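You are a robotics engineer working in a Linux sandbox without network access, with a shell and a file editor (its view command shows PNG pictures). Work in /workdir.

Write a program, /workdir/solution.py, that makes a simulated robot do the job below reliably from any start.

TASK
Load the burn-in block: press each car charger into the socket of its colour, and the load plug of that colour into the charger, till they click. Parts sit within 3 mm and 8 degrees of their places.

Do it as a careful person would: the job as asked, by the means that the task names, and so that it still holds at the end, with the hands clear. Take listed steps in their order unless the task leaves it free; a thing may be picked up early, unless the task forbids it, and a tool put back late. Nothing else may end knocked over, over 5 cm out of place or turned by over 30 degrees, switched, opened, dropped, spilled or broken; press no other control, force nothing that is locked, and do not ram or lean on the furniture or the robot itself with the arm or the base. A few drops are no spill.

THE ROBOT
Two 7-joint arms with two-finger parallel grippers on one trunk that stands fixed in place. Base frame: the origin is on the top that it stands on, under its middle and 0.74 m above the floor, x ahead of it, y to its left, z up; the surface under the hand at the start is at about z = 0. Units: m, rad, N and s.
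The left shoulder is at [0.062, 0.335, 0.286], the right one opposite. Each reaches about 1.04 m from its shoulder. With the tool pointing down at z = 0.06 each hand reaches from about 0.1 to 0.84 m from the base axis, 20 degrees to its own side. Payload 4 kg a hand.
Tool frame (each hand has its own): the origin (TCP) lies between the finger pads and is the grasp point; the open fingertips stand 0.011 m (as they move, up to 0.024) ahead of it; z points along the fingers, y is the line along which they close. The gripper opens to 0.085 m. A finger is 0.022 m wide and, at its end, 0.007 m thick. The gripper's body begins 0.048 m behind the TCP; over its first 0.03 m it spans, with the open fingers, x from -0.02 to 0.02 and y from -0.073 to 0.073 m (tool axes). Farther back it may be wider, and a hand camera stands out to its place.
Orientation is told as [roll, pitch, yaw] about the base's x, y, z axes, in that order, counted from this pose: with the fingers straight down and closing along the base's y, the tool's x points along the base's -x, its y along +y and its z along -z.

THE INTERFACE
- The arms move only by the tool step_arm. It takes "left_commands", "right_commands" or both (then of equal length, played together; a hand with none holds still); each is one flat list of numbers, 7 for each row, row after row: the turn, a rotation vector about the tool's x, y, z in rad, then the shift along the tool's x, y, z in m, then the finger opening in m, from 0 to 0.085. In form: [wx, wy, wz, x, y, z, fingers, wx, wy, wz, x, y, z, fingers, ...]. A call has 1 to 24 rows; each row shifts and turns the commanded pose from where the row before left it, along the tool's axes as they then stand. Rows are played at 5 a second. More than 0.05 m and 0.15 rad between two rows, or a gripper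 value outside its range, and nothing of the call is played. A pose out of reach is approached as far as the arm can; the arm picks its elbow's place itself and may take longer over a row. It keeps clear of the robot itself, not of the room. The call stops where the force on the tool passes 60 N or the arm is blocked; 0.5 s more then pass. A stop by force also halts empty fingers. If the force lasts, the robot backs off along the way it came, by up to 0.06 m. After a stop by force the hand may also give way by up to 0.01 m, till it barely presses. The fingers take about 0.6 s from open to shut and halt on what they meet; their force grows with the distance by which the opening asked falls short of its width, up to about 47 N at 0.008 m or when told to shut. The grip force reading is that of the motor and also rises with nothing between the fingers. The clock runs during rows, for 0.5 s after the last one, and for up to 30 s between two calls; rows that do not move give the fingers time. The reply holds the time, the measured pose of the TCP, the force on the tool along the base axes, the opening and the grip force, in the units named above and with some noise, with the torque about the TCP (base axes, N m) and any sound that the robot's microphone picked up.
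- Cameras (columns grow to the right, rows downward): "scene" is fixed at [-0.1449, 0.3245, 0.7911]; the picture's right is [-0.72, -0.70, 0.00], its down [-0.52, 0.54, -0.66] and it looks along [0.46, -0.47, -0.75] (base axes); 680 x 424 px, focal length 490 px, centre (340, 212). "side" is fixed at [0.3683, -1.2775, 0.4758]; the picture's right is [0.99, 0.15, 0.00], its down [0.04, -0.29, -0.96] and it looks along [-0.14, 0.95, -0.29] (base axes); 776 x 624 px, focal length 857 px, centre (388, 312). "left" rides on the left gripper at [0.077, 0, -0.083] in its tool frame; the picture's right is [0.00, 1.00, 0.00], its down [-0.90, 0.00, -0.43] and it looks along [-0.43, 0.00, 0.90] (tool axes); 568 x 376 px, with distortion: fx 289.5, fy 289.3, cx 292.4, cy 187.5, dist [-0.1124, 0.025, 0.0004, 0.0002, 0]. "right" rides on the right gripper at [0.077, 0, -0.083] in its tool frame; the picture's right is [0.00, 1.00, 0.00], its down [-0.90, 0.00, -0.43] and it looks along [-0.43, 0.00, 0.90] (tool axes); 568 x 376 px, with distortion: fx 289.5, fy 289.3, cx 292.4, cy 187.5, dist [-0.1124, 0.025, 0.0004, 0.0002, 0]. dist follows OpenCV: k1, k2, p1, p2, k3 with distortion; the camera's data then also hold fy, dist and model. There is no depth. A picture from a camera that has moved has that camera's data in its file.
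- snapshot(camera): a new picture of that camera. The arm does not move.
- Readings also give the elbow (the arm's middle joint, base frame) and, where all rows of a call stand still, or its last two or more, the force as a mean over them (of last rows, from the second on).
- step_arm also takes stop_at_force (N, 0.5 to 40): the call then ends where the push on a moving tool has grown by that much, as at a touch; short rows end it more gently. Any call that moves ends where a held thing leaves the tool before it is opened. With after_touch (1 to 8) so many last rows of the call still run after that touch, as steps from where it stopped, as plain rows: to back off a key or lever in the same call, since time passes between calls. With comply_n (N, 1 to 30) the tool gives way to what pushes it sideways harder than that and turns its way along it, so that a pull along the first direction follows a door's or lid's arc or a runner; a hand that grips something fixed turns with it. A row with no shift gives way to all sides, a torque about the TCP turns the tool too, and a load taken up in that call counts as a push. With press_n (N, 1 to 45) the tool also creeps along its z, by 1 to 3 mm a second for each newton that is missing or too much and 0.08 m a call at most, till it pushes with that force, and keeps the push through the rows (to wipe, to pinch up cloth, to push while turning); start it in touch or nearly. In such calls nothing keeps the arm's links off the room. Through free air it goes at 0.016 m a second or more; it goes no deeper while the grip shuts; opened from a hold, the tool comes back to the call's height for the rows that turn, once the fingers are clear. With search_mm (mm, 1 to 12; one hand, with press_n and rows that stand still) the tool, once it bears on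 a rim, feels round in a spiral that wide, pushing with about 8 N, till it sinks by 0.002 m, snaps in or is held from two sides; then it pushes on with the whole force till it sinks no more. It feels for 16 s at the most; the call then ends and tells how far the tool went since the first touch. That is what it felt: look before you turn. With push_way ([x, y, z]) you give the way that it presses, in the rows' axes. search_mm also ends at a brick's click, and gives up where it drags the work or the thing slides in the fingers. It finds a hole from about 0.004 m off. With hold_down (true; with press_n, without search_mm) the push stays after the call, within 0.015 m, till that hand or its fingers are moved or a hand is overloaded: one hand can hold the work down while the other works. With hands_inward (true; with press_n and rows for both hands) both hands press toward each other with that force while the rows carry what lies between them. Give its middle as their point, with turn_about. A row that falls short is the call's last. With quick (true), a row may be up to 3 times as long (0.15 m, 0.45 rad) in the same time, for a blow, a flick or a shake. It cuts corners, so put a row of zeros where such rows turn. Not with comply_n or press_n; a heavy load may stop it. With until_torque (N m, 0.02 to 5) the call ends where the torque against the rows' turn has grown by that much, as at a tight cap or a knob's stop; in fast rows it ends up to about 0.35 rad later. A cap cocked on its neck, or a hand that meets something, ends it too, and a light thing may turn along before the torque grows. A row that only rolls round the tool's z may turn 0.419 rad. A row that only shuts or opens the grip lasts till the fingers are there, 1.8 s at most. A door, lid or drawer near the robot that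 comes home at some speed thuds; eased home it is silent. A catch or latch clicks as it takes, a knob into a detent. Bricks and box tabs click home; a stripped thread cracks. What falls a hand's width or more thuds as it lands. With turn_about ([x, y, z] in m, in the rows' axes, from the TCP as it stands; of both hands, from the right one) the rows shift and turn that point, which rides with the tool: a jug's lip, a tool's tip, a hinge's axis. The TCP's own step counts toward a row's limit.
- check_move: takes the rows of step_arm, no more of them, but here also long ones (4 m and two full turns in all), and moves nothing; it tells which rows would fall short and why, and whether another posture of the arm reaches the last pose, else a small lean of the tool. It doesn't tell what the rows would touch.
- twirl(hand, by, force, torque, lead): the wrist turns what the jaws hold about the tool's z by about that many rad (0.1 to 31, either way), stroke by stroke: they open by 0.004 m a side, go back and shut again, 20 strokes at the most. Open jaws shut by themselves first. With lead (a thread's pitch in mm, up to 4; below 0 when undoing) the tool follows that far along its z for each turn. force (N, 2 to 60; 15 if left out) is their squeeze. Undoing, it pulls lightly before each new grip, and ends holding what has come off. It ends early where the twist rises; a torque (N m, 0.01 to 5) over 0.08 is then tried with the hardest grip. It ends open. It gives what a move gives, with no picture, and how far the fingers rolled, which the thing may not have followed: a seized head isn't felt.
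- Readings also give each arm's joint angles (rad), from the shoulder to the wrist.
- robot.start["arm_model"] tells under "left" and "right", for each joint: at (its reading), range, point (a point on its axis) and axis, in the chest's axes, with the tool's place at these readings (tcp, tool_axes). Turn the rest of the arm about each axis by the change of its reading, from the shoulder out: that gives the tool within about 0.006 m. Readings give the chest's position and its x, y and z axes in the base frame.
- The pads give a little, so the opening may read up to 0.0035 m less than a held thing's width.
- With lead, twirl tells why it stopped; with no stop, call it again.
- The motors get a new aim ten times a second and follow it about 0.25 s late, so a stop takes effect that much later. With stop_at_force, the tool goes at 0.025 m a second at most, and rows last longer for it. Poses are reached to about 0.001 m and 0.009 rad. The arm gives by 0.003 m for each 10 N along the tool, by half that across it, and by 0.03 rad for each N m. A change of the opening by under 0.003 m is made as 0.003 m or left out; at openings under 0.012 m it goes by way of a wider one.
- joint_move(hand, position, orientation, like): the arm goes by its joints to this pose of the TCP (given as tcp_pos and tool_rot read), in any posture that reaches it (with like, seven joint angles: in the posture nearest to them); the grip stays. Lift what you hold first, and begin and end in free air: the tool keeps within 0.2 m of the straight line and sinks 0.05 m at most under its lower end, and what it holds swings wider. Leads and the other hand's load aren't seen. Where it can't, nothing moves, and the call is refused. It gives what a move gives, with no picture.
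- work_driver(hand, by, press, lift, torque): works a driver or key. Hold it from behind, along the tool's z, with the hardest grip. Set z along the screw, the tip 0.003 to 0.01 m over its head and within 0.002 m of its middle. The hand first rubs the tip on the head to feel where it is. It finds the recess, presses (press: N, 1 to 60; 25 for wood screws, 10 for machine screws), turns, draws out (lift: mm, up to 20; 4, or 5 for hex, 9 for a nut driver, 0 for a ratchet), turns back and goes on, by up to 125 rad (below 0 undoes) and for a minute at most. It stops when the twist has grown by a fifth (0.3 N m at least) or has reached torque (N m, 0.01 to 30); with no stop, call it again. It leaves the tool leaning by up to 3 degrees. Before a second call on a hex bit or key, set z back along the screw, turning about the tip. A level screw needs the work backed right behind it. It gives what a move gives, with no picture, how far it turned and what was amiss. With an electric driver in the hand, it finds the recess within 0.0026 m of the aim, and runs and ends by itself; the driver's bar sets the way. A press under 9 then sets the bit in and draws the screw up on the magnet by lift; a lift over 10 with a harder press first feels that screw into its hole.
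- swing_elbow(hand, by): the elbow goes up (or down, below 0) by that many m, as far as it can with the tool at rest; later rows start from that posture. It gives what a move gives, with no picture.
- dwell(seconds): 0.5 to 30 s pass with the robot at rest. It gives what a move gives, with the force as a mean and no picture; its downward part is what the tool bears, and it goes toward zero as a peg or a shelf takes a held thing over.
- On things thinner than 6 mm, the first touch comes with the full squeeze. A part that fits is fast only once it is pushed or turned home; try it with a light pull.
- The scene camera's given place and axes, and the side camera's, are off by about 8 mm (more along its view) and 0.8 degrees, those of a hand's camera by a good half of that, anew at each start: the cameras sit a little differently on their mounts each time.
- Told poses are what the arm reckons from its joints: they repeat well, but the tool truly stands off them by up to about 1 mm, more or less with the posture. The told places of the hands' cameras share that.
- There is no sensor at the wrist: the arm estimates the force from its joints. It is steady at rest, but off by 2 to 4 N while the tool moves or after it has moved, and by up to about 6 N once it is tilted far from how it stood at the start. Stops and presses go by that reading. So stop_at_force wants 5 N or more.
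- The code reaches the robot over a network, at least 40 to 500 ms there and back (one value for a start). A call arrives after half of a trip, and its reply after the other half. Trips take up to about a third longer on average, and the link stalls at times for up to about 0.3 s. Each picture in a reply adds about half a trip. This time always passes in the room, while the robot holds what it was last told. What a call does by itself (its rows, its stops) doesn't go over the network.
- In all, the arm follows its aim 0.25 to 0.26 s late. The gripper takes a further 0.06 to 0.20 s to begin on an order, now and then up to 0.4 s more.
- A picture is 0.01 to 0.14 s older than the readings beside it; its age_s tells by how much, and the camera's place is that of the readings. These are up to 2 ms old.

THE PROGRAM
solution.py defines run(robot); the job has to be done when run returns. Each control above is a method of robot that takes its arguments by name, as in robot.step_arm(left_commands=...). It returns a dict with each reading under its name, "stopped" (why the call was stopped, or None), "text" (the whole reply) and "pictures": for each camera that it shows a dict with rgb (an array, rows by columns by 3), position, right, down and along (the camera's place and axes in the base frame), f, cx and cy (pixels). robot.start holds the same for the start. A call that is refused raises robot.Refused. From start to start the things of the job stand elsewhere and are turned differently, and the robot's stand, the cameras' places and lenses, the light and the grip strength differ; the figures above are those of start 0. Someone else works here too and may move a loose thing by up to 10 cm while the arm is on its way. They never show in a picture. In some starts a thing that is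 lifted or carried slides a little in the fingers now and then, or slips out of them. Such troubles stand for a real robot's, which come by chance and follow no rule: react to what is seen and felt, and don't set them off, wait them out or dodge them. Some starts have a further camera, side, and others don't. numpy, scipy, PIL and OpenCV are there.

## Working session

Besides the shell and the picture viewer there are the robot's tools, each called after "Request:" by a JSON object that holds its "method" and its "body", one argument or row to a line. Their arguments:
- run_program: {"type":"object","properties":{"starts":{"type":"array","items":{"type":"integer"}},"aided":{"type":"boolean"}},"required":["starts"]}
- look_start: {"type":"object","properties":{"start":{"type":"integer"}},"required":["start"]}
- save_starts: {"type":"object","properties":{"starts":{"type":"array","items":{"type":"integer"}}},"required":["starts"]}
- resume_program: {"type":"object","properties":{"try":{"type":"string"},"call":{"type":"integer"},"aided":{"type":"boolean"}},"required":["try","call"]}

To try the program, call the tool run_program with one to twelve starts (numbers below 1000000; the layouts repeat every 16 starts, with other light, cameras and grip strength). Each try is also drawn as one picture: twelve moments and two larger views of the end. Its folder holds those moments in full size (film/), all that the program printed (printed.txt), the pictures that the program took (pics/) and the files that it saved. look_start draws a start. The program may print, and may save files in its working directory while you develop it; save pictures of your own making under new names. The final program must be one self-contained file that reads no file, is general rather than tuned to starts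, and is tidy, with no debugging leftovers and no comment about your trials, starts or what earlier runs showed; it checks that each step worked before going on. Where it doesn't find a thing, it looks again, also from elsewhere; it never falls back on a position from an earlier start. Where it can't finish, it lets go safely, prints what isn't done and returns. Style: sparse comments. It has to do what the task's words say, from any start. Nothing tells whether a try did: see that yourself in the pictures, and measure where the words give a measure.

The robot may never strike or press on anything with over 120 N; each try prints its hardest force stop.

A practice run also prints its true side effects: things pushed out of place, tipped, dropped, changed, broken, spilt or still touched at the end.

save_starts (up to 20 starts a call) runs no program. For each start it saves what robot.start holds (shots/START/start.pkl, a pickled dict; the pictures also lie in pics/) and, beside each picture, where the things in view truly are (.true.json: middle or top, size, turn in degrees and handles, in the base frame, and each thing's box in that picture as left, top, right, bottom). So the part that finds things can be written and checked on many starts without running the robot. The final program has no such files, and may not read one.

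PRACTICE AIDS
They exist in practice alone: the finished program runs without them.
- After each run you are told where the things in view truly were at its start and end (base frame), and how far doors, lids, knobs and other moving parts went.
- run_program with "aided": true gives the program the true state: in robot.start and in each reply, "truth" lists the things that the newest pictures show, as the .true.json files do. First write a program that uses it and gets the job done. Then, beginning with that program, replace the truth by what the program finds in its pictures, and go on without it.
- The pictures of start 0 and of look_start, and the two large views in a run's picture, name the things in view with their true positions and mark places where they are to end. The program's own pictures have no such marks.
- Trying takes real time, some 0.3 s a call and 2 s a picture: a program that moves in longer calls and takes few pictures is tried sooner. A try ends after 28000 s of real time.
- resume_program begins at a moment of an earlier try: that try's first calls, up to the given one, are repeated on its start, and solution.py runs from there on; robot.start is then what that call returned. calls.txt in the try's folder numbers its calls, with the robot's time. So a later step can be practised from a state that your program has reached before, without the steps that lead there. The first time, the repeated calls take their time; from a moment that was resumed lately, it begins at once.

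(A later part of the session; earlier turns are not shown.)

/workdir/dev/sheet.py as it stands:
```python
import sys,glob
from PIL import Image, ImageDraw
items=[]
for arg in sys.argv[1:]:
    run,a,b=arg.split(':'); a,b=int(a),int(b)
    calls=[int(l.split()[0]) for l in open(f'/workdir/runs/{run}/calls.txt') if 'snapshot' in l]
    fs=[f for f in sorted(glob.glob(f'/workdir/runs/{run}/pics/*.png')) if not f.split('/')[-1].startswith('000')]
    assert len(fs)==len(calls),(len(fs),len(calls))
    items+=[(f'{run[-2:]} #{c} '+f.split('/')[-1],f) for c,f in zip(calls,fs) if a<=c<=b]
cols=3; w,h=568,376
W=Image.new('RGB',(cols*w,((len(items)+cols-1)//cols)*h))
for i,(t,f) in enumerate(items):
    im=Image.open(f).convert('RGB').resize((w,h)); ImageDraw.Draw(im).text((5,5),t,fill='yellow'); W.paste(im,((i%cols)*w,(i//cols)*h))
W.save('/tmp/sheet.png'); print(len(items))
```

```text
truly, at the end (base frame, m): car charger middle [0.235, -0.04, 0.055], turned -90.0 degrees; load plug middle [0.235, -0.04, 0.098], turned -90.0 degrees; car charger middle [0.235, -0.1, 0.055], turned 89.0 degrees; load plug middle [0.235, -0.1, 0.098], turned -91.0 degrees; car charger middle [0.235, -0.16, 0.055], turned 90.0 degrees; load plug middle [0.235, -0.16, 0.098], turned -89.0 degrees; car charger middle [0.235, -0.22, 0.055], turned 89.0 degrees; load plug middle [0.235, -0.22, 0.098], turned -90.0 degrees; export carton left bottom flap middle [0.2, 0.765, 0.008], turned to 0.0 degrees (shut 90.0, open 0.0); export carton left wall middle [0.31, 0.765, 0.008], turned to 2.0 degrees (shut 90.0, open 0.0); export carton back wall middle [0.31, 0.585, 0.011], turned to 178.0 degrees (shut 90.0, open 0.0); export carton left top flap middle [0.42, 0.765, 0.008], turned to 0.0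 degrees (shut 90.0, open 0.0); red tape gun middle [0.319, 0.967, 0.029], turned 5.0 degrees; export carton back top flap middle [0.424, 0.585, 0.011], turned to 0.0 degrees (shut 90.0, open 0.0); export carton right top flap middle [0.42, 0.555, 0.004], turned to -0.0 degrees (shut 90.0, open 0.0); green-sealed box middle [0.198, 0.335, 0.067], turned -90.0 degrees
truly, parts that move: export carton right top flap turns from 90 (shut) to 0 (open) degrees: -0 at the start, -0 to -0 on the way, -0 at the end; export carton back top flap turns from 90 (shut) to 0 (open) degrees: 0 at the start, 0 to 0 on the way, 0 at the end; export carton right wall turns from 90 (shut) to 0 (open) degrees: 2 at the start, 2 to 2 on the way, 2 at the end; export carton back wall turns from 90 (shut) to 0 (open) degrees: 178 at the start, 178 to 178 on the way, 178 at the end; export carton left bottom flap turns from 90 (shut) to 0 (open) degrees: 0 at the start, 0 to 0 on the way, 0 at the end; export carton left wall turns from 90 (shut) to 0 (open) degrees: 2 at the start, 2 to 2 on the way, 2 at the end; export carton left top flap turns from 90 (shut) to 0 (open) degrees: 0 at the start, 0 to 0 on the way, 0 at the end; export carton back bottom flap turns from 90 (shut) to 0 (open) degrees: 0 at the start, 0 to 0 on the way, 0 at the end
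Retrying the white plug: the grip missed

start 104: the program ran to its end; ended at 826 s after 474 calls; force stops 0; side effects: none; picture: runs/030_start104/film.png
truly, at the start (base frame, m): car charger middle [0.423, 0.03, 0.024], turned -47.0 degrees; load plug middle [0.243, -0.319, 0.018], turned -4.0 degrees; car charger middle [0.292, 0.172, 0.024], turned -180.0 degrees; load plug middle [0.382, -0.155, 0.018], turned 10.0 degrees; car charger middle [0.208, 0.014, 0.024], turned 58.0 degrees; load plug middle [0.311, -0.279, 0.018], turned -87.0 degrees; car charger middle [0.414, 0.122, 0.024], turned 77.0 degrees; load plug middle [0.206, -0.229, 0.018], turned 66.0 degrees; orange-sealed box middle [0.422, 0.333, 0.067], turned -90.0 degrees; blue-sealed box middle [0.364, 0.335, 0.067], turned -90.0 degrees; burn-in block middle [0.285, -0.13, 0.038], turned -90.0 degrees; red-sealed box middle [0.306, 0.333, 0.067], turned -90.0 degrees; export carton right top flap middle [0.47, 0.555, 0.004], turned to -0.0 degrees (shut 90.0, open 0.0); burn-in pallet middle [0.36, -0.13, 0.019], turned -90.0 degrees; export carton back top flap middle [0.474, 0.585, 0.011], turned to 0.0 degrees (shut 90.0, open 0.0); carton leaflet middle [0.639, 0.66, 0.133], turned -90.0 degrees
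truly, at the end (base frame, m): car charger middle [0.286, -0.04, 0.055], turned -91.0 degrees; load plug middle [0.286, -0.04, 0.098], turned 90.0 degrees; car charger middle [0.285, -0.1, 0.055], turned -90.0 degrees; load plug middle [0.286, -0.1, 0.098], turned -90.0 degrees; load plug middle [0.286, -0.16, 0.098], turned -90.0 degrees; car charger middle [0.285, -0.22, 0.055], turned 90.0 degrees; load plug middle [0.286, -0.22, 0.098], turned -90.0 degrees; export carton left bottom flap middle [0.25, 0.765, 0.008], turned to 0.0 degrees (shut 90.0, open 0.0); export carton front bottom flap middle [0.246, 0.735, 0.002], turned to 0.0 degrees (shut 90.0, open 0.0); export carton back bottom flap middle [0.246, 0.585, 0.011], turned to 0.0 degrees (shut 90.0, open 0.0); export carton left wall middle [0.36, 0.765, 0.008], turned to 2.0 degrees (shut 90.0, open 0.0); export carton back wall middle [0.36, 0.585, 0.011], turned to 178.0 degrees (shut 90.0, open 0.0); export carton right wall middle [0.36, 0.555, 0.004], turned to 2.0 degrees (shut 90.0, open 0.0); export carton left top flap middle [0.47, 0.765, 0.008], turned to 0.0 degrees (shut 90.0, open 0.0); red tape gun middle [0.369, 0.967, 0.029], turned 5.0 degrees; export carton front top flap middle [0.474, 0.735, 0.002], turned to 0.0 degrees (shut 90.0, open 0.0)
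truly, parts that move: export carton right top flap turns from 90 (shut) to 0 (open) degrees: -0 at the start, -0 to -0 on the way, -0 at the end; export carton back top flap turns from 90 (shut) to 0 (open) degrees: 0 at the start, 0 to 0 on the way, 0 at the end; export carton left bottom flap turns from 90 (shut) to 0 (open) degrees: 0 at the start, 0 to 0 on the way, 0 at the end; export carton front bottom flap turns from 90 (shut) to 0 (open) degrees: 0 at the start, 0 to 0 on the way, 0 at the end; export carton back bottom flap turns from 90 (shut) to 0 (open) degrees: 0 at the start, 0 to 0 on the way, 0 at the end; export carton left wall turns from 90 (shut) to 0 (open) degrees: 2 at the start, 2 to 2 on the way, 2 at the end; export carton back wall turns from 90 (shut) to 0 (open) degrees: 178 at the start, 178 to 178 on the way, 178 at the end; export carton right wall turns from 90 (shut) to 0 (open) degrees: 2 at the start, 2 to 2 on the way, 2 at the end
Retrying the red plug: it is not in its place

start 105: the program ran to its end; ended at 793 s after 387 calls; force stops 0; side effects: none; picture: runs/030_start105/film.png
truly, at the start (base frame, m): car charger middle [0.399, -0.354, 0.024], turned -109.0 degrees; load plug middle [0.229, -0.468, 0.018], turned -117.0 degrees; car charger middle [0.062, -0.139, 0.012], turned -32.0 degrees; load plug middle [0.353, -0.281, 0.018], turned 141.0 degrees; car charger middle [0.135, -0.399, 0.012], turned 74.0 degrees; load plug middle [0.374, -0.507, 0.018], turned 51.0 degrees; car charger middle [0.439, -0.002, 0.024], turned 164.0 degrees; load plug middle [0.176, -0.542, 0.006], turned 80.0 degrees; burn-in leaflet middle [0.646, -0.295, 0.133], turned -90.0 degrees; orange-sealed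 box middle [0.422, 0.183, 0.067], turned -90.0 degrees; burn-in pallet middle [0.36, -0.28, 0.019], turned -90.0 degrees; blue-sealed box middle [0.364, 0.185, 0.067], turned -90.0 degrees; burn-in block middle [0.285, -0.28, 0.038], turned -90.0 degrees; red-sealed box middle [0.306, 0.183, 0.067], turned -90.0 degrees; green-sealed box middle [0.248, 0.185, 0.067], turned -90.0 degrees; ribbed foam stand middle [0.335, 0.185, 0.017], turned -90.0 degrees
truly, at the end (base frame, m): car charger middle [0.285, -0.19, 0.055], turned 90.0 degrees; load plug middle [0.285, -0.19, 0.098], turned -90.0 degrees; car charger middle [0.285, -0.25, 0.055], turned -90.0 degrees; load plug middle [0.285, -0.25, 0.098], turned -90.0 degrees; car charger middle [0.285, -0.31, 0.055], turned 90.0 degrees; load plug middle [0.285, -0.31, 0.098], turned -90.0 degrees; car charger middle [0.285, -0.37, 0.055], turned -89.0 degrees; load plug middle [0.285, -0.37, 0.098], turned -90.0 degrees; export carton left bottom flap middle [0.25, 0.615, 0.008], turned to 0.0 degrees (shut 90.0, open 0.0); export carton front bottom flap middle [0.246, 0.585, 0.002], turned to 0.0 degrees (shut 90.0, open 0.0); export carton left wall middle [0.36, 0.615, 0.008], turned to 2.0 degrees (shut 90.0, open 0.0); red tape gun middle [0.369, 0.817, 0.029], turned 5.0 degrees; export carton back bottom flap middle [0.246, 0.435, 0.011], turned to 0.0 degrees (shut 90.0, open 0.0); export carton left top flap middle [0.47, 0.615, 0.008], turned to 0.0 degrees (shut 90.0, open 0.0)
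truly, parts that move: export carton right wall turns from 90 (shut) to 0 (open) degrees: 2 at the start, 2 to 2 on the way, 2 at the end; export carton back wall turns from 90 (shut) to 0 (open) degrees: 178 at the start, 178 to 178 on the way, 178 at the end; export carton right top flap turns from 90 (shut) to 0 (open) degrees: -0 at the start, -0 to -0 on the way, -0 at the end; export carton left bottom flap turns from 90 (shut) to 0 (open) degrees: 0 at the start, 0 to 0 on the way, 0 at the end; export carton front bottom flap turns from 90 (shut) to 0 (open) degrees: 0 at the start, 0 to 0 on the way, 0 at the end; export carton left wall turns from 90 (shut) to 0 (open) degrees: 2 at the start, 2 to 2 on the way, 2 at the end; export carton back bottom flap turns from 90 (shut) to 0 (open) degrees: 0 at the start, 0 to 0 on the way, 0 at the end; export carton left top flap turns from 90 (shut) to 0 (open) degrees: 0 at the start, 0 to 0 on the way, 0 at the end

start 106: the program ran to its end; ended at 672 s after 385 calls; force stops 0; side effects: none; picture: runs/030_start106/film.png
truly, at the start (base frame, m): car charger middle [0.428, -0.058, 0.024], turned 34.0 degrees; load plug middle [0.185, -0.204, 0.006], turned -17.0 degrees; car charger middle [0.269, 0.167, 0.024], turned -115.0 degrees; load plug middle [0.43, -0.323, 0.018], turned 116.0 degrees; car charger middle [0.22, 0.094, 0.024], turned 115.0 degrees; load plug middle [0.384, -0.432, 0.018], turned 159.0 degrees; car charger middle [0.435, 0.171, 0.024], turned -155.0 degrees; load plug middle [0.215, -0.131, 0.018], turned -144.0 degrees; orange-sealed box middle [0.422, 0.333, 0.067], turned -90.0 degrees; burn-in leaflet middle [0.632, -0.135, 0.133], turned -90.0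 degrees; blue-sealed box middle [0.364, 0.335, 0.067], turned -90.0 degrees; burn-in pallet middle [0.36, -0.13, 0.019], turned -90.0 degrees; burn-in block middle [0.285, -0.13, 0.038], turned -90.0 degrees; red-sealed box middle [0.306, 0.333, 0.067], turned -90.0 degrees; ribbed foam stand middle [0.335, 0.335, 0.017], turned -90.0 degrees; green-sealed box middle [0.248, 0.335, 0.067], turned -90.0 degrees
truly, at the end (base frame, m): car charger middle [0.285, -0.039, 0.055], turned 89.0 degrees; load plug middle [0.285, -0.039, 0.098], turned -90.0 degrees; car charger middle [0.285, -0.099, 0.055], turned 90.0 degrees; load plug middle [0.285, -0.099, 0.098], turned -89.0 degrees; car charger middle [0.285, -0.159, 0.055], turned 90.0 degrees; load plug middle [0.285, -0.159, 0.098], turned -90.0 degrees; car charger middle [0.285, -0.219, 0.055], turned 91.0 degrees; load plug middle [0.285, -0.219, 0.098], turned -90.0 degrees; export carton left bottom flap middle [0.25, 0.765, 0.008], turned to 0.0 degrees (shut 90.0, open 0.0); export carton back bottom flap middle [0.246, 0.585, 0.011], turned to 0.0 degrees (shut 90.0, open 0.0); export carton left wall middle [0.36, 0.765, 0.008], turned to 2.0 degrees (shut 90.0, open 0.0); export carton back wall middle [0.36, 0.585, 0.011], turned to 178.0 degrees (shut 90.0, open 0.0); export carton right wall middle [0.36, 0.555, 0.004], turned to 2.0 degrees (shut 90.0, open 0.0); export carton left top flap middle [0.47, 0.765, 0.008], turned to 0.0 degrees (shut 90.0, open 0.0); red tape gun middle [0.368, 0.967, 0.029], turned 5.0 degrees; export carton front top flap middle [0.474, 0.735, 0.002], turned to 0.0 degrees (shut 90.0, open 0.0)
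truly, parts that move: export carton back wall turns from 90 (shut) to 0 (open) degrees: 178 at the start, 178 to 178 on the way, 178 at the end; export carton right wall turns from 90 (shut) to 0 (open) degrees: 2 at the start, 2 to 2 on the way, 2 at the end; export carton back bottom flap turns from 90 (shut) to 0 (open) degrees: 0 at the start, 0 to 0 on the way, 0 at the end; export carton back top flap turns from 90 (shut) to 0 (open) degrees: 0 at the start, 0 to 0 on the way, 0 at the end; export carton right top flap turns from 90 (shut) to 0 (open) degrees: -0 at the start, -0 to -0 on the way, -0 at the end; export carton left bottom flap turns from 90 (shut) to 0 (open) degrees: 0 at the start, 0 to 0 on the way, 0 at the end; export carton left wall turns from 90 (shut) to 0 (open) degrees: 2 at the start, 2 to 2 on the way, 2 at the end; export carton left top flap turns from 90 (shut) to 0 (open) degrees: 0 at the start, 0 to 0 on the way, 0 at the end

start 107: the program ran to its end; ended at 813 s after 452 calls; force stops 0; side effects: none; picture: runs/030_start107/film.png
truly, at the start (base frame, m): car charger middle [0.426, 0.073, 0.024], turned 140.0 degrees; load plug middle [0.201, -0.374, 0.018], turned 23.0 degrees; car charger middle [0.174, 0.093, 0.012], turned 179.0 degrees; load plug middle [0.324, -0.283, 0.021], turned 6.0 degrees; car charger middle [0.131, -0.204, 0.012], turned 30.0 degrees; load plug middle [0.314, -0.453, 0.012], turned -169.0 degrees; car charger middle [0.371, 0.227, 0.012], turned 74.0 degrees; load plug middle [0.215, -0.304, 0.018], turned -164.0 degrees; orange-sealed box middle [0.422, 0.333, 0.067], turned -90.0 degrees; blue-sealed box middle [0.364, 0.335, 0.067], turned -90.0 degrees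; burn-in leaflet middle [0.64, -0.154, 0.133], turned -91.0 degrees; red-sealed box middle [0.306, 0.333, 0.067], turned -90.0 degrees; burn-in block middle [0.285, -0.13, 0.038], turned -90.0 degrees; burn-in pallet middle [0.36, -0.13, 0.019], turned -90.0 degrees; ribbed foam stand middle [0.335, 0.335, 0.017], turned -90.0 degrees; green-sealed box middle [0.248, 0.335, 0.067], turned -90.0 degrees
truly, at the end (base frame, m): car charger middle [0.285, -0.04, 0.055], turned -90.0 degrees; load plug middle [0.285, -0.04, 0.098], turned -90.0 degrees; car charger middle [0.285, -0.1, 0.055], turned 89.0 degrees; load plug middle [0.285, -0.1, 0.098], turned -90.0 degrees; car charger middle [0.285, -0.16, 0.055], turned -90.0 degrees; load plug middle [0.285, -0.16, 0.098], turned -90.0 degrees; car charger middle [0.285, -0.22, 0.055], turned -89.0 degrees; load plug middle [0.285, -0.22, 0.098], turned -90.0 degrees; export carton back wall middle [0.36, 0.585, 0.011], turned to 178.0 degrees (shut 90.0, open 0.0); export carton right wall middle [0.36, 0.555, 0.004], turned to 2.0 degrees (shut 90.0, open 0.0); export carton left top flap middle [0.47, 0.765, 0.008], turned to 0.0 degrees (shut 90.0, open 0.0); export carton front top flap middle [0.474, 0.735, 0.002], turned to 0.0 degrees (shut 90.0, open 0.0)
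truly, parts that move: export carton back wall turns from 90 (shut) to 0 (open) degrees: 178 at the start, 178 to 178 on the way, 178 at the end; export carton right wall turns from 90 (shut) to 0 (open) degrees: 2 at the start, 2 to 2 on the way, 2 at the end; export carton back top flap turns from 90 (shut) to 0 (open) degrees: 0 at the start, 0 to 0 on the way, 0 at the end; export carton right top flap turns from 90 (shut) to 0 (open) degrees: -0 at the start, -0 to -0 on the way, -0 at the end; export carton left top flap turns from 90 (shut) to 0 (open) degrees: 0 at the start, 0 to 0 on the way, 0 at the end; export carton front top flap turns from 90 (shut) to 0 (open) degrees: 0 at the start, 0 to 0 on the way, 0 at the end; export carton back bottom flap turns from 90 (shut) to 0 (open) degrees: 0 at the start, 0 to 0 on the way, 0 at the end; export carton left wall turns from 90 (shut) to 0 (open) degrees: 2 at the start, 2 to 2 on the way, 2 at the end
Retrying the red plug: stopped (right hand): the held thing left the tool; the commanded pose is now the measured one
Retrying the white plug: stopped (right hand): the held thing left the tool; the commanded pose is now the measured one

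start 108: the program ran to its end; ended at 773 s after 402 calls; force stops 0; side effects: none; picture: runs/030_start108/film.png
truly, at the start (base frame, m): car charger middle [0.402, -0.078, 0.024], turned -15.0 degrees; load plug middle [0.192, -0.503, 0.006], turned -172.0 degrees; car charger middle [0.202, 0.177, 0.012], turned -85.0 degrees; load plug middle [0.415, -0.228, 0.018], turned -149.0 degrees; car charger middle [0.179, 0.053, 0.012], turned -173.0 degrees; load plug middle [0.424, -0.428, 0.018], turned 24.0 degrees; car charger middle [0.335, 0.14, 0.02], turned 138.0 degrees; load plug middle [0.248, -0.476, 0.018], turned -6.0 degrees; burn-in leaflet middle [0.643, -0.203, 0.133], turned -88.0 degrees; orange-sealed box middle [0.422, 0.283, 0.067], turned -90.0 degrees; blue-sealed box middle [0.364, 0.285, 0.067], turned -90.0 degrees; red-sealed box middle [0.306, 0.283, 0.067], turned -90.0 degrees; green-sealed box middle [0.248, 0.285, 0.067], turned -90.0 degrees; ribbed foam stand middle [0.335, 0.285, 0.017], turned -90.0 degrees; burn-in pallet middle [0.36, -0.18, 0.019], turned -90.0 degrees; burn-in block middle [0.285, -0.18, 0.038], turned -90.0 degrees
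truly, at the end (base frame, m): car charger middle [0.285, -0.09, 0.055], turned 90.0 degrees; load plug middle [0.285, -0.089, 0.098], turned -90.0 degrees; car charger middle [0.285, -0.15, 0.055], turned -90.0 degrees; load plug middle [0.286, -0.149, 0.098], turned -90.0 degrees; car charger middle [0.285, -0.21, 0.055], turned -90.0 degrees; load plug middle [0.285, -0.209, 0.098], turned -90.0 degrees; car charger middle [0.285, -0.27, 0.055], turned -89.0 degrees; load plug middle [0.286, -0.269, 0.098], turned -89.0 degrees; export carton left bottom flap middle [0.25, 0.715, 0.008], turned to 0.0 degrees (shut 90.0, open 0.0); export carton front bottom flap middle [0.246, 0.685, 0.002], turned to 0.0 degrees (shut 90.0, open 0.0); export carton back bottom flap middle [0.246, 0.535, 0.011], turned to 0.0 degrees (shut 90.0, open 0.0); export carton left wall middle [0.36, 0.715, 0.008], turned to 2.0 degrees (shut 90.0, open 0.0); export carton right bottom flap middle [0.25, 0.505, 0.004], turned to -0.0 degrees (shut 90.0, open 0.0); export carton back wall middle [0.36, 0.535, 0.011], turned to 178.0 degrees (shut 90.0, open 0.0); red tape gun middle [0.368, 0.917, 0.029], turned 5.0 degrees; export carton right wall middle [0.36, 0.505, 0.004], turned to 2.0 degrees (shut 90.0, open 0.0)
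truly, parts that move: export carton back wall turns from 90 (shut) to 0 (open) degrees: 178 at the start, 178 to 178 on the way, 178 at the end; export carton right wall turns from 90 (shut) to 0 (open) degrees: 2 at the start, 2 to 2 on the way, 2 at the end; export carton back top flap turns from 90 (shut) to 0 (open) degrees: 0 at the start, 0 to 0 on the way, 0 at the end; export carton right top flap turns from 90 (shut) to 0 (open) degrees: -0 at the start, -0 to -0 on the way, -0 at the end; export carton back bottom flap turns from 90 (shut) to 0 (open) degrees: 0 at the start, 0 to 0 on the way, 0 at the end; export carton left bottom flap turns from 90 (shut) to 0 (open) degrees: 0 at the start, 0 to 0 on the way, 0 at the end; export carton front bottom flap turns from 90 (shut) to 0 (open) degrees: 0 at the start, 0 to 0 on the way, 0 at the end; export carton left wall turns from 90 (shut) to 0 (open) degrees: 2 at the start, 2 to 2 on the way, 2 at the end
Retrying the yellow plug: stopped (right hand): the held thing left the tool; the commanded pose is now the measured one

start 109: the program ran to its end; ended at 878 s after 449 calls; force stops 0; side effects: none; picture: runs/030_start109/film.png
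truly, at the start (base frame, m): car charger middle [0.399, 0.054, 0.024], turned 93.0 degrees; load plug middle [0.218, -0.335, 0.018], turned -107.0 degrees; car charger middle [0.126, -0.19, 0.012], turned 18.0 degrees; load plug middle [0.424, -0.208, 0.018], turned 87.0 degrees; car charger middle [0.306, 0.027, 0.024], turned 6.0 degrees; load plug middle [0.403, -0.404, 0.018], turned -115.0 degrees; car charger middle [0.413, 0.12, 0.024], turned -84.0 degrees; load plug middle [0.26, -0.359, 0.018], turned 80.0 degrees; orange-sealed box middle [0.422, 0.333, 0.067], turned -90.0 degrees; blue-sealed box middle [0.364, 0.335, 0.067], turned -90.0 degrees; red-sealed box middle [0.306, 0.333, 0.067], turned -90.0 degrees; green-sealed box middle [0.248, 0.335, 0.067], turned -90.0 degrees; burn-in leaflet middle [0.634, -0.103, 0.133], turned -90.0 degrees; ribbed foam stand middle [0.335, 0.335, 0.017], turned -90.0 degrees; burn-in block middle [0.285, -0.13, 0.038], turned -90.0 degrees; burn-in pallet middle [0.36, -0.13, 0.019], turned -90.0 degrees
truly, at the end (base frame, m): car charger middle [0.285, -0.04, 0.055], turned 90.0 degrees; load plug middle [0.285, -0.04, 0.098], turned -90.0 degrees; car charger middle [0.285, -0.1, 0.055], turned 90.0 degrees; load plug middle [0.285, -0.1, 0.098], turned -90.0 degrees; car charger middle [0.285, -0.16, 0.055], turned -91.0 degrees; load plug middle [0.285, -0.16, 0.098], turned -90.0 degrees; car charger middle [0.285, -0.22, 0.055], turned 91.0 degrees; load plug middle [0.285, -0.22, 0.098], turned -89.0 degrees; export carton left bottom flap middle [0.25, 0.765, 0.008], turned to 0.0 degrees (shut 90.0, open 0.0); export carton back bottom flap middle [0.246, 0.585, 0.011], turned to 0.0 degrees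 (shut 90.0, open 0.0); export carton left wall middle [0.36, 0.765, 0.008], turned to 2.0 degrees (shut 90.0, open 0.0); export carton back wall middle [0.36, 0.585, 0.011], turned to 178.0 degrees (shut 90.0, open 0.0); export carton right wall middle [0.36, 0.555, 0.004], turned to 2.0 degrees (shut 90.0, open 0.0); export carton left top flap middle [0.47, 0.765, 0.008], turned to 0.0 degrees (shut 90.0, open 0.0); red tape gun middle [0.368, 0.967, 0.029], turned 5.0 degrees
truly, parts that move: export carton right wall turns from 90 (shut) to 0 (open) degrees: 2 at the start, 2 to 2 on the way, 2 at the end; export carton back wall turns from 90 (shut) to 0 (open) degrees: 178 at the start, 178 to 178 on the way, 178 at the end; export carton right top flap turns from 90 (shut) to 0 (open) degrees: -0 at the start, -0 to -0 on the way, -0 at the end; export carton back top flap turns from 90 (shut) to 0 (open) degrees: 0 at the start, 0 to 0 on the way, 0 at the end; export carton left bottom flap turns from 90 (shut) to 0 (open) degrees: 0 at the start, 0 to 0 on the way, 0 at the end; export carton back bottom flap turns from 90 (shut) to 0 (open) degrees: 0 at the start, 0 to 0 on the way, 0 at the end; export carton left wall turns from 90 (shut) to 0 (open) degrees: 2 at the start, 2 to 2 on the way, 2 at the end; export carton left top flap turns from 90 (shut) to 0 (open) degrees: 0 at the start, 0 to 0 on the way, 0 at the end
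Retrying the yellow charger: it swung round in the fingers

start 110: the program ran to its end; ended at 815 s after 370 calls; force stops 0; side effects: none; picture: runs/030_start110/film.png
truly, at the start (base frame, m): car charger middle [0.418, -0.101, 0.024], turned -165.0 degrees; load plug middle [0.301, -0.458, 0.018], turned 77.0 degrees; car charger middle [0.08, -0.083, 0.012], turned -48.0 degrees; load plug middle [0.448, -0.31, 0.018], turned -25.0 degrees; car charger middle [0.164, -0.251, 0.012], turned 170.0 degrees; load plug middle [0.388, -0.478, 0.018], turned 161.0 degrees; car charger middle [0.368, 0.067, 0.024], turned -175.0 degrees; load plug middle [0.174, -0.515, 0.006], turned -102.0 degrees; burn-in leaflet middle [0.643, -0.159, 0.133], turned -92.0 degrees; orange-sealed box middle [0.422, 0.233, 0.067], turned -90.0 degrees; blue-sealed box middle [0.364, 0.235, 0.067], turned -90.0 degrees; burn-in block middle [0.285, -0.23, 0.038], turned -90.0 degrees; burn-in pallet middle [0.36, -0.23, 0.019], turned -90.0 degrees; red-sealed box middle [0.306, 0.233, 0.067], turned -90.0 degrees; ribbed foam stand middle [0.335, 0.235, 0.017], turned -90.0 degrees; green-sealed box middle [0.248, 0.235, 0.067], turned -90.0 degrees
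truly, at the end (base frame, m): car charger middle [0.285, -0.14, 0.055], turned 90.0 degrees; load plug middle [0.285, -0.14, 0.098], turned -90.0 degrees; car charger middle [0.285, -0.2, 0.055], turned -91.0 degrees; load plug middle [0.285, -0.2, 0.098], turned -90.0 degrees; car charger middle [0.285, -0.26, 0.055], turned 90.0 degrees; load plug middle [0.285, -0.26, 0.098], turned -90.0 degrees; car charger middle [0.285, -0.32, 0.055], turned 91.0 degrees; load plug middle [0.286, -0.321, 0.098], turned -89.0 degrees; export carton left bottom flap middle [0.25, 0.665, 0.008], turned to 0.0 degrees (shut 90.0, open 0.0); export carton front bottom flap middle [0.246, 0.635, 0.002], turned to 0.0 degrees (shut 90.0, open 0.0); export carton left wall middle [0.36, 0.665, 0.008], turned to 2.0 degrees (shut 90.0, open 0.0); export carton back bottom flap middle [0.246, 0.485, 0.011], turned to 0.0 degrees (shut 90.0, open 0.0); red tape gun middle [0.368, 0.867, 0.029], turned 5.0 degrees; export carton back wall middle [0.36, 0.485, 0.011], turned to 178.0 degrees (shut 90.0, open 0.0)
truly, parts that move: export carton back wall turns from 90 (shut) to 0 (open) degrees: 178 at the start, 178 to 178 on the way, 178 at the end; export carton right top flap turns from 90 (shut) to 0 (open) degrees: -0 at the start, -0 to -0 on the way, -0 at the end; export carton back bottom flap turns from 90 (shut) to 0 (open) degrees: 0 at the start, 0 to 0 on the way, 0 at the end; export carton left wall turns from 90 (shut) to 0 (open) degrees: 2 at the start, 2 to 2 on the way, 2 at the end; export carton front bottom flap turns from 90 (shut) to 0 (open) degrees: 0 at the start, 0 to 0 on the way, 0 at the end; export carton left bottom flap turns from 90 (shut) to 0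 (open) degrees: 0 at the start, 0 to 0 on the way, 0 at the end

start 111: the program ran to its end; ended at 769 s after 435 calls; force stops 0; side effects: none; picture: runs/030_start111/film.png
truly, at the start (base frame, m): car charger middle [0.327, 0.038, 0.024], turned -34.0 degrees; load plug middle [0.272, -0.353, 0.018], turned 113.0 degrees; car charger middle [0.172, -0.062, 0.012], turned 171.0 degrees; load plug middle [0.435, -0.01, 0.018], turned 31.0 degrees; car charger middle [0.208, 0.059, 0.024], turned -55.0 degrees; load plug middle [0.376, -0.353, 0.018], turned -156.0 degrees; car charger middle [0.454, 0.13, 0.024], turned 55.0 degrees; load plug middle [0.218, -0.15, 0.02], turned -88.0 degrees; orange-sealed box middle [0.422, 0.333, 0.067], turned -90.0 degrees; blue-sealed box middle [0.364, 0.335, 0.067], turned -90.0 degrees; red-sealed box middle [0.306, 0.333, 0.067], turned -90.0 degrees; burn-in leaflet middle [0.638, -0.118, 0.133], turned -89.0 degrees; burn-in block middle [0.285, -0.13, 0.038], turned -90.0 degrees; green-sealed box middle [0.248, 0.335, 0.067], turned -90.0 degrees; burn-in pallet middle [0.36, -0.13, 0.019], turned -90.0 degrees; ribbed foam stand middle [0.335, 0.335, 0.017], turned -90.0 degrees
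truly, at the end (base frame, m): car charger middle [0.284, -0.04, 0.055], turned -90.0 degrees; load plug middle [0.285, -0.04, 0.098], turned -90.0 degrees; car charger middle [0.285, -0.1, 0.055], turned 90.0 degrees; load plug middle [0.285, -0.1, 0.098], turned -90.0 degrees; car charger middle [0.285, -0.16, 0.055], turned -90.0 degrees; load plug middle [0.285, -0.16, 0.098], turned -89.0 degrees; car charger middle [0.285, -0.22, 0.055], turned 90.0 degrees; load plug middle [0.285, -0.22, 0.098], turned -90.0 degrees; export carton left bottom flap middle [0.25, 0.765, 0.008], turned to 0.0 degrees (shut 90.0, open 0.0); export carton front bottom flap middle [0.246, 0.735, 0.002], turned to 0.0 degrees (shut 90.0, open 0.0); export carton back bottom flap middle [0.246, 0.585, 0.011], turned to 0.0 degrees (shut 90.0, open 0.0); export carton right bottom flap middle [0.25, 0.555, 0.004], turned to -0.0 degrees (shut 90.0, open 0.0); export carton left wall middle [0.36, 0.765, 0.008], turned to 2.0 degrees (shut 90.0, open 0.0); export carton back wall middle [0.36, 0.585, 0.011], turned to 178.0 degrees (shut 90.0, open 0.0); export carton right wall middle [0.36, 0.555, 0.004], turned to 2.0 degrees (shut 90.0, open 0.0); red tape gun middle [0.368, 0.967, 0.029], turned 5.0 degrees
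truly, parts that move: export carton back wall turns from 90 (shut) to 0 (open) degrees: 178 at the start, 178 to 178 on the way, 178 at the end; export carton right wall turns from 90 (shut) to 0 (open) degrees: 2 at the start, 2 to 2 on the way, 2 at the end; export carton right top flap turns from 90 (shut) to 0 (open) degrees: -0 at the start, -0 to -0 on the way, -0 at the end; export carton back top flap turns from 90 (shut) to 0 (open) degrees: 0 at the start, 0 to 0 on the way, 0 at the end; export carton left bottom flap turns from 90 (shut) to 0 (open) degrees: 0 at the start, 0 to 0 on the way, 0 at the end; export carton front bottom flap turns from 90 (shut) to 0 (open) degrees: 0 at the start, 0 to 0 on the way, 0 at the end; export carton back bottom flap turns from 90 (shut) to 0 (open) degrees: 0 at the start, 0 to 0 on the way, 0 at the end; export carton right bottom flap turns from 90 (shut) to 0 (open) degrees: -0 at the start, -0 to -0 on the way, -0 at the end
Retrying the blue plug: the grip missed
```

```bash
cd /workdir; ls runs/030_start104 runs/030_start104/film; python3 - <<'E'
import glob
from PIL import Image, ImageDraw
W=Image.new('RGB',(3*568,4*376))
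for i,s in enumerate(range(100,112)):
    f=sorted(glob.glob(f'/workdir/runs/030_start{s}/pics/*_right.png'))[-1]
    im=Image.open(f).convert('RGB'); ImageDraw.Draw(im).text((5,5),f'{s} '+f.split('/')[-1],fill='magenta'); W.paste(im,((i%3)*568,(i//3)*376))
W.save('/tmp/ends.png')
E
```

```text
runs/030_start104:
calls.txt
film
film.png
pics
printed.txt
solution.py

runs/030_start104/film:
00_0s.png
01_30s.png
02_90s.png
03_113s.png
04_146s.png
05_189s.png
06_270s.png
07_338s.png
08_425s.png
09_528s.png
10_738s.png
11_826s.png
```

View /workdir/runs/030_start104/film.png

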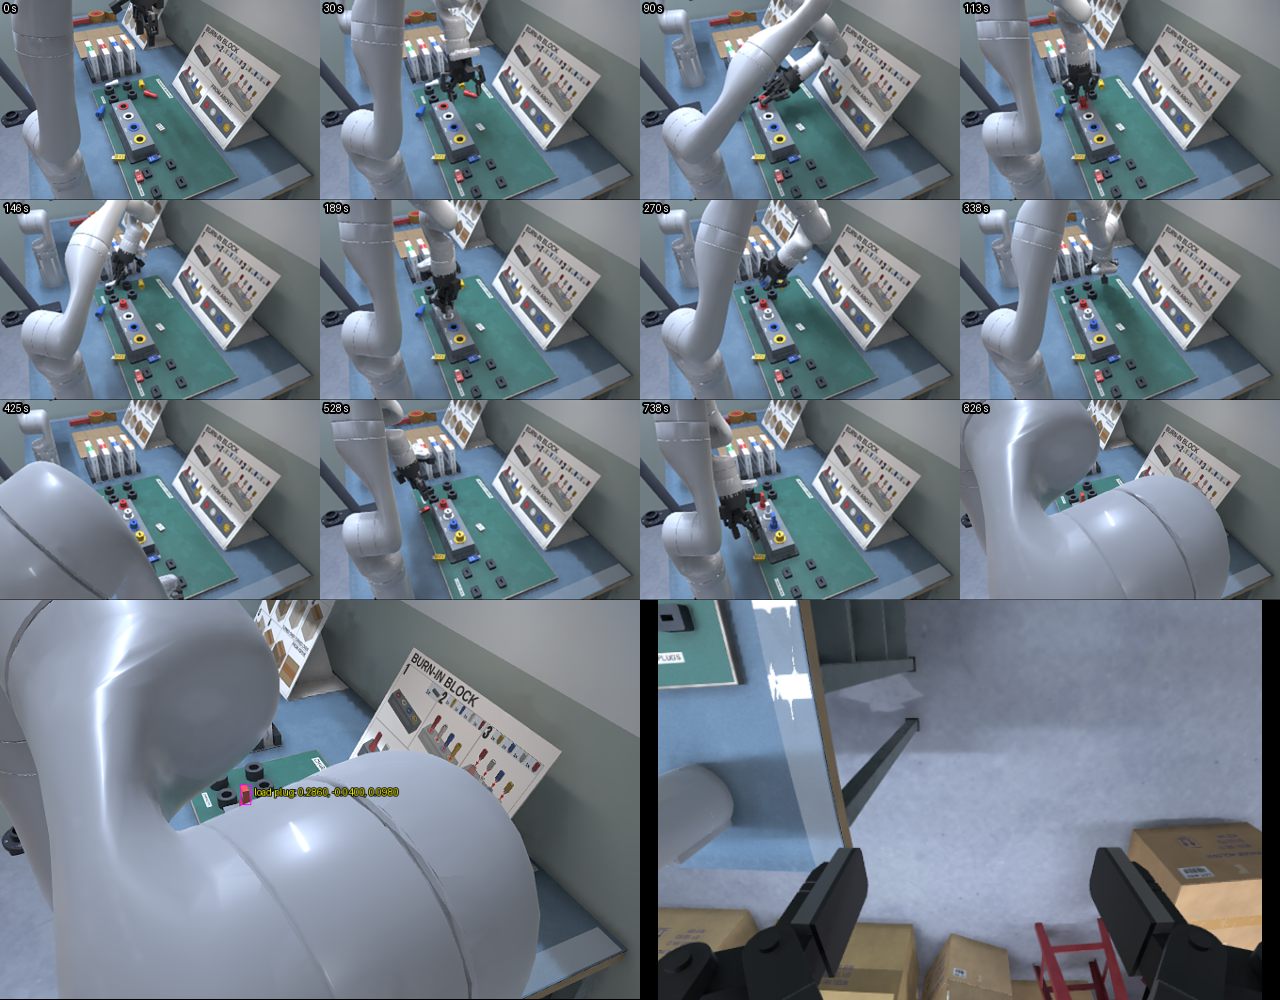

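View /tmp/ends.png

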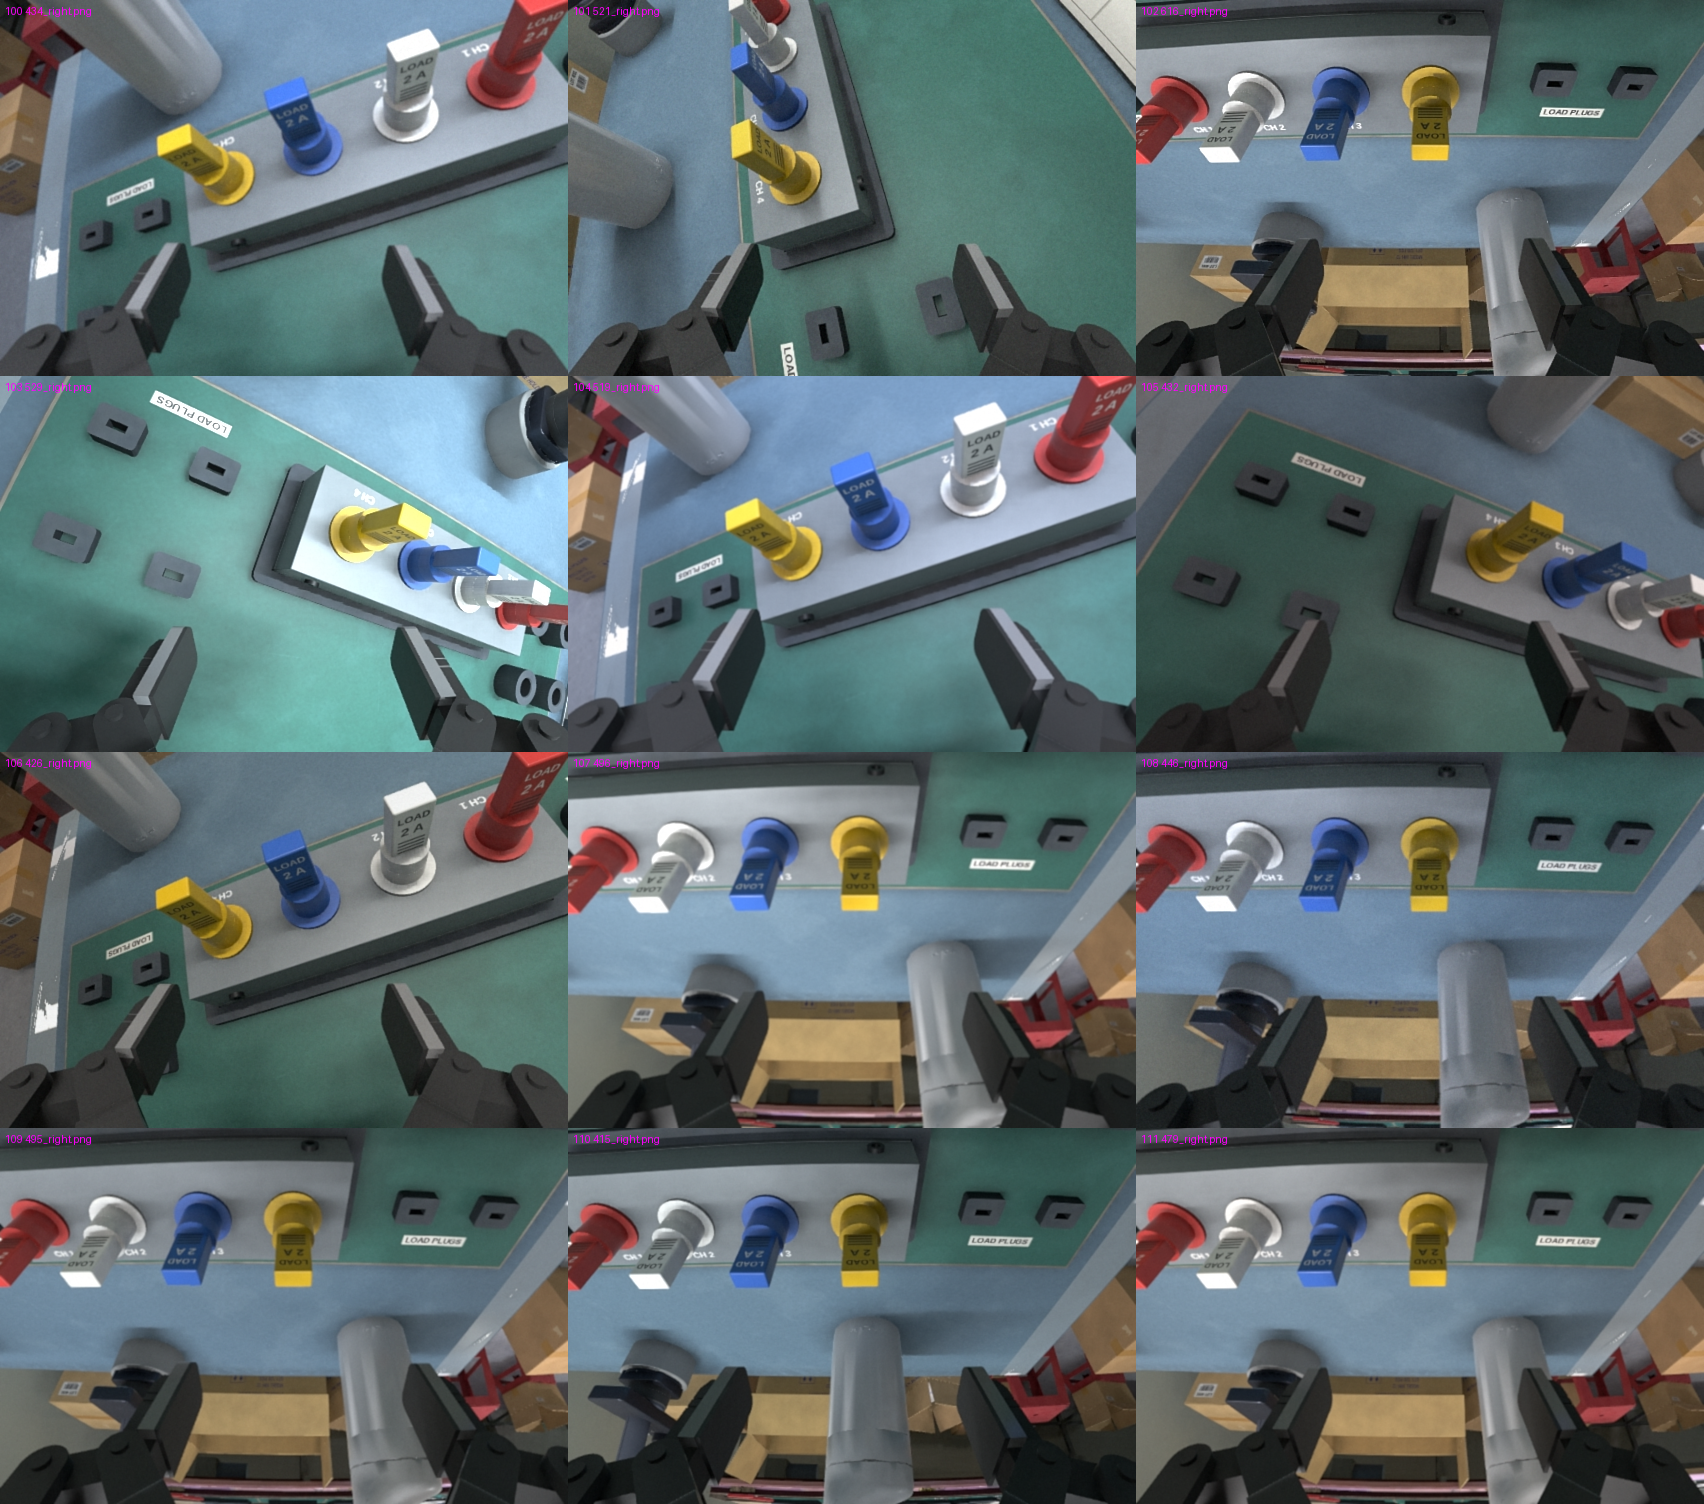

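```bash
cd /workdir && head -3 runs/030_start103/calls.txt | cut -c1-200; for s in 102 103 111 104; do echo == $s; cat runs/030_start$s/printed.txt; done; grep -c . runs/030_start103/calls.txt; sed -n 300,330p runs/030_start103/calls.txt | cut -c1-160
```

```text
1 1.1 s step_arm
2 2.3 s step_arm
3 10.1 s joint_move
== 102
Retrying the red plug: stopped (right hand): the held thing left the tool; the commanded pose is now the measured one
Retrying the white plug: the grip missed
Retrying the yellow plug: stopped (right hand): the held thing left the tool; the commanded pose is now the measured one
== 103
Retrying the white plug: the grip missed
== 111
Retrying the blue plug: the grip missed
== 104
Retrying the red plug: it is not in its place
478
300 615.8 s step_arm
301 617.0 s step_arm
302 618.2 s step_arm
303 619.4 s step_arm
304 621.0 s step_arm
305 622.8 s step_arm
306 624.9 s joint_move
307 626.7 s step_arm
308 626.9 s snapshot
309 629.1 s joint_move
310 629.4 s snapshot
311 638.0 s joint_move
312 639.6 s step_arm
313 639.9 s snapshot
314 642.6 s step_arm
315 644.4 s step_arm
316 646.4 s step_arm
317 648.6 s step_arm
318 650.4 s step_arm
319 651.6 s step_arm
320 654.8 s joint_move
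321 656.6 s step_arm
322 656.9 s snapshot
323 660.9 s joint_move
324 661.2 s snapshot
325 664.4 s joint_move
326 664.6 s snapshot
327 667.8 s joint_move
328 668.1 s snapshot
329 670.2 s joint_move
330 670.5 s snapshot
```

```bash
cd /workdir && for s in 102 103 111 104; do echo == $s; awk '{c=substr($4,1,2); printf "%s", (c=="sn")? " ["$1"]" : (c=="jo")?"J":"s"} END{print ""}' runs/030_start$s/calls.txt | fold -w 220; done
```

```text
== 102
ssJJJ [6]J [8]J [10]J [12]J [14]J [16]J [18]J [20]J [22]Js [25]ssssJ [31]sssssJs [39]Jsssssss [48]sssssssssssJs [62]J [64]J [66]J [68]J [70]JJs [74]ssssJJJJ [83]sssssJs [91]Jsssssss [100]sssssssssssssJs [116]J [118]J [12
0]Js [123]ssssJ [129]sssssJs [137]Jsssssss [146]sssssssssssssJs [162]J [164]JJs [168]ssssJsssssJs [181]Js [184]ssssJJ [191]sssssJs [199]Jsssssss [208]sssssssssssJs [222]J [224]J [226]J [228]J [230]Js [233]ssssJsJs [242]J
 [244]J [246]J [248]J [250]Js [253]sssssJJsssssJs [268]JJs [272]ssssJsssssssssssssssssssssssssssssssssssssJs [317]J [319]Js [322]ssssssJJs [332]J [334]JJ [337]JJJ [341]JJ [344]Js [347]ssssJsssssJs [360]Js [363]ssssssJJJs
ssssssssssssssssssssssssJs [400]J [402]J [404]J [406]Js [409]sssssJsssssJs [423]Js [426]ssssJJJsssssssssssssssssssssssssssssssssssJJs [472]J [474]J [476]J [478]J [480]JJJ [484]J [486]Js [489]ssssJJJJsssssJs [505]Js [508]
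ssssJJsJJs [519]J [521]JJ [524]J [526]Js [529]ssssJsssssJs [542]Js [545]ssssJJssssssssssJs [564]JJ
== 103
ssJJJ [6]J [8]J [10]J [12]J [14]J [16]J [18]J [20]J [22]J [24]Js [27]ssssJ [33]sssssJs [41]Jsssssss [50]ssssssssssssJs [65]J [67]J [69]Js [72]ssssJJ [79]sssssJJs [88]Jsssssss [97]sssssssssssssJs [113]J [115]J [117]J [119
]JJJJ [124]JJs [128]ssssJJsssssJs [142]Js [145]ssssJJJ [153]sssssJs [161]Jssssssss [171]ssssssssssssJs [186]J [188]J [190]J [192]J [194]Js [197]sssssJsssssJs [211]Js [214]ssssJ [220]sssssJJs [229]Jsssssss [238]ssssssssss
sJs [252]J [254]J [256]Js [259]sssssJJsssssJs [274]Js [277]ssssJJJJssssssssssssssssssssJs [308]J [310]Js [313]ssssssJs [322]J [324]J [326]J [328]J [330]Js [333]ssssJJsssssssssssJs [353]J [355]Js [358]ssssJsssssJs [371]Js
 [374]ssssJJJssssssssssJs [394]J [396]J [398]J [400]JJJJJJJJJJs [412]sssssJsssssJJJJJJJJJJJJ [436]J [438]Js [441]ssssJJsssssssssssssssssssssssssJJs [476]JJ
== 111
ssJJJ [6]J [8]J [10]J [12]J [14]J [16]J [18]J [20]J [22]JJ [25]Js [28]ssssJsssssJs [41]Js [44]sssssJJ [52]sssssJJs [61]Jsssssss [70]sssssssssssJs [84]J [86]Js [89]ssssJJJsssssJs [104]Js [107]ssssssJJJ [117]sssssJJs [126]
JJJsssssss [137]sssssssssssssJs [153]J [155]J [157]J [159]J [161]Js [164]ssssJJJ [172]sssssssJs [182]Jsssssss [191]sssssssssssssJs [207]J [209]J [211]J [213]J [215]JJJs [220]ssssJJJ [228]sssssJJs [237]Jsssssss [246]sssss
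ssssssJs [260]J [262]J [264]Js [267]ssssJsssssJs [280]Js [283]ssssJsssssssssssJJs [303]J [305]Js [308]ssssssJJssssssssssJs [329]J [331]J [333]Js [336]ssssssJs [345]J [347]J [349]J [351]J [353]Js [356]ssssJJsssssssssssJJs
 [377]JJJJ [382]JJJJ [387]JJJs [392]ssssssJJJsssssJs [409]Js [412]ssssJJssssssssssssJs [433]JJ
== 104
ssJJ [5]J [7]J [9]J [11]J [13]J [15]J [17]J [19]J [21]Js [24]ssssJJ [31]sssssJs [39]Jsssssss [48]ssssssssssssJs [63]J [65]Js [68]ssssJJ [75]ssssssJJs [85]Jssssssss [95]ssssssssssJs [108]J [110]J [112]JJs [116]ssssJJsssss
Js [130]JJs [134]ssssJJJ [142]sssssJs [150]Jsssssss [159]sssssssssssJs [173]J [175]JJs [179]ssssJJ [186]sssssJs [194]Jsssssss [203]sssssssssssJs [217]J [219]J [221]J [223]J [225]J [227]J [229]J [231]Js [234]ssssJJJssssss
ssssssssssssssssssssssssssssssssssssssssssssssJs [296]J [298]sJ [301]J [303]J [305]J [307]J [309]J [311]Js [314]ssssJsssssJs [327]Js [330]ssssJssssssssssssJs [350]J [352]Js [355]ssssssJssssssssssssJs [377]J [379]J [381]J
 [383]Js [386]ssssJsssssJs [399]JJs [403]ssssJJssssssssssssJs [424]JJ [427]J [429]Js [432]ssssssJJsssssJs [448]J [450]Js [453]ssssJsssssssssssJs [472]JJ
```

```bash
cd /workdir && OMP_NUM_THREADS=1 python3 dev/sheet.py 030_start103:310:322 030_start103:328:330 030_start111:333:336 030_start111:349:353 030_start102:319:322 030_start102:341:344 030_start104:296:303
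```

```text
18
```

View /tmp/sheet.png

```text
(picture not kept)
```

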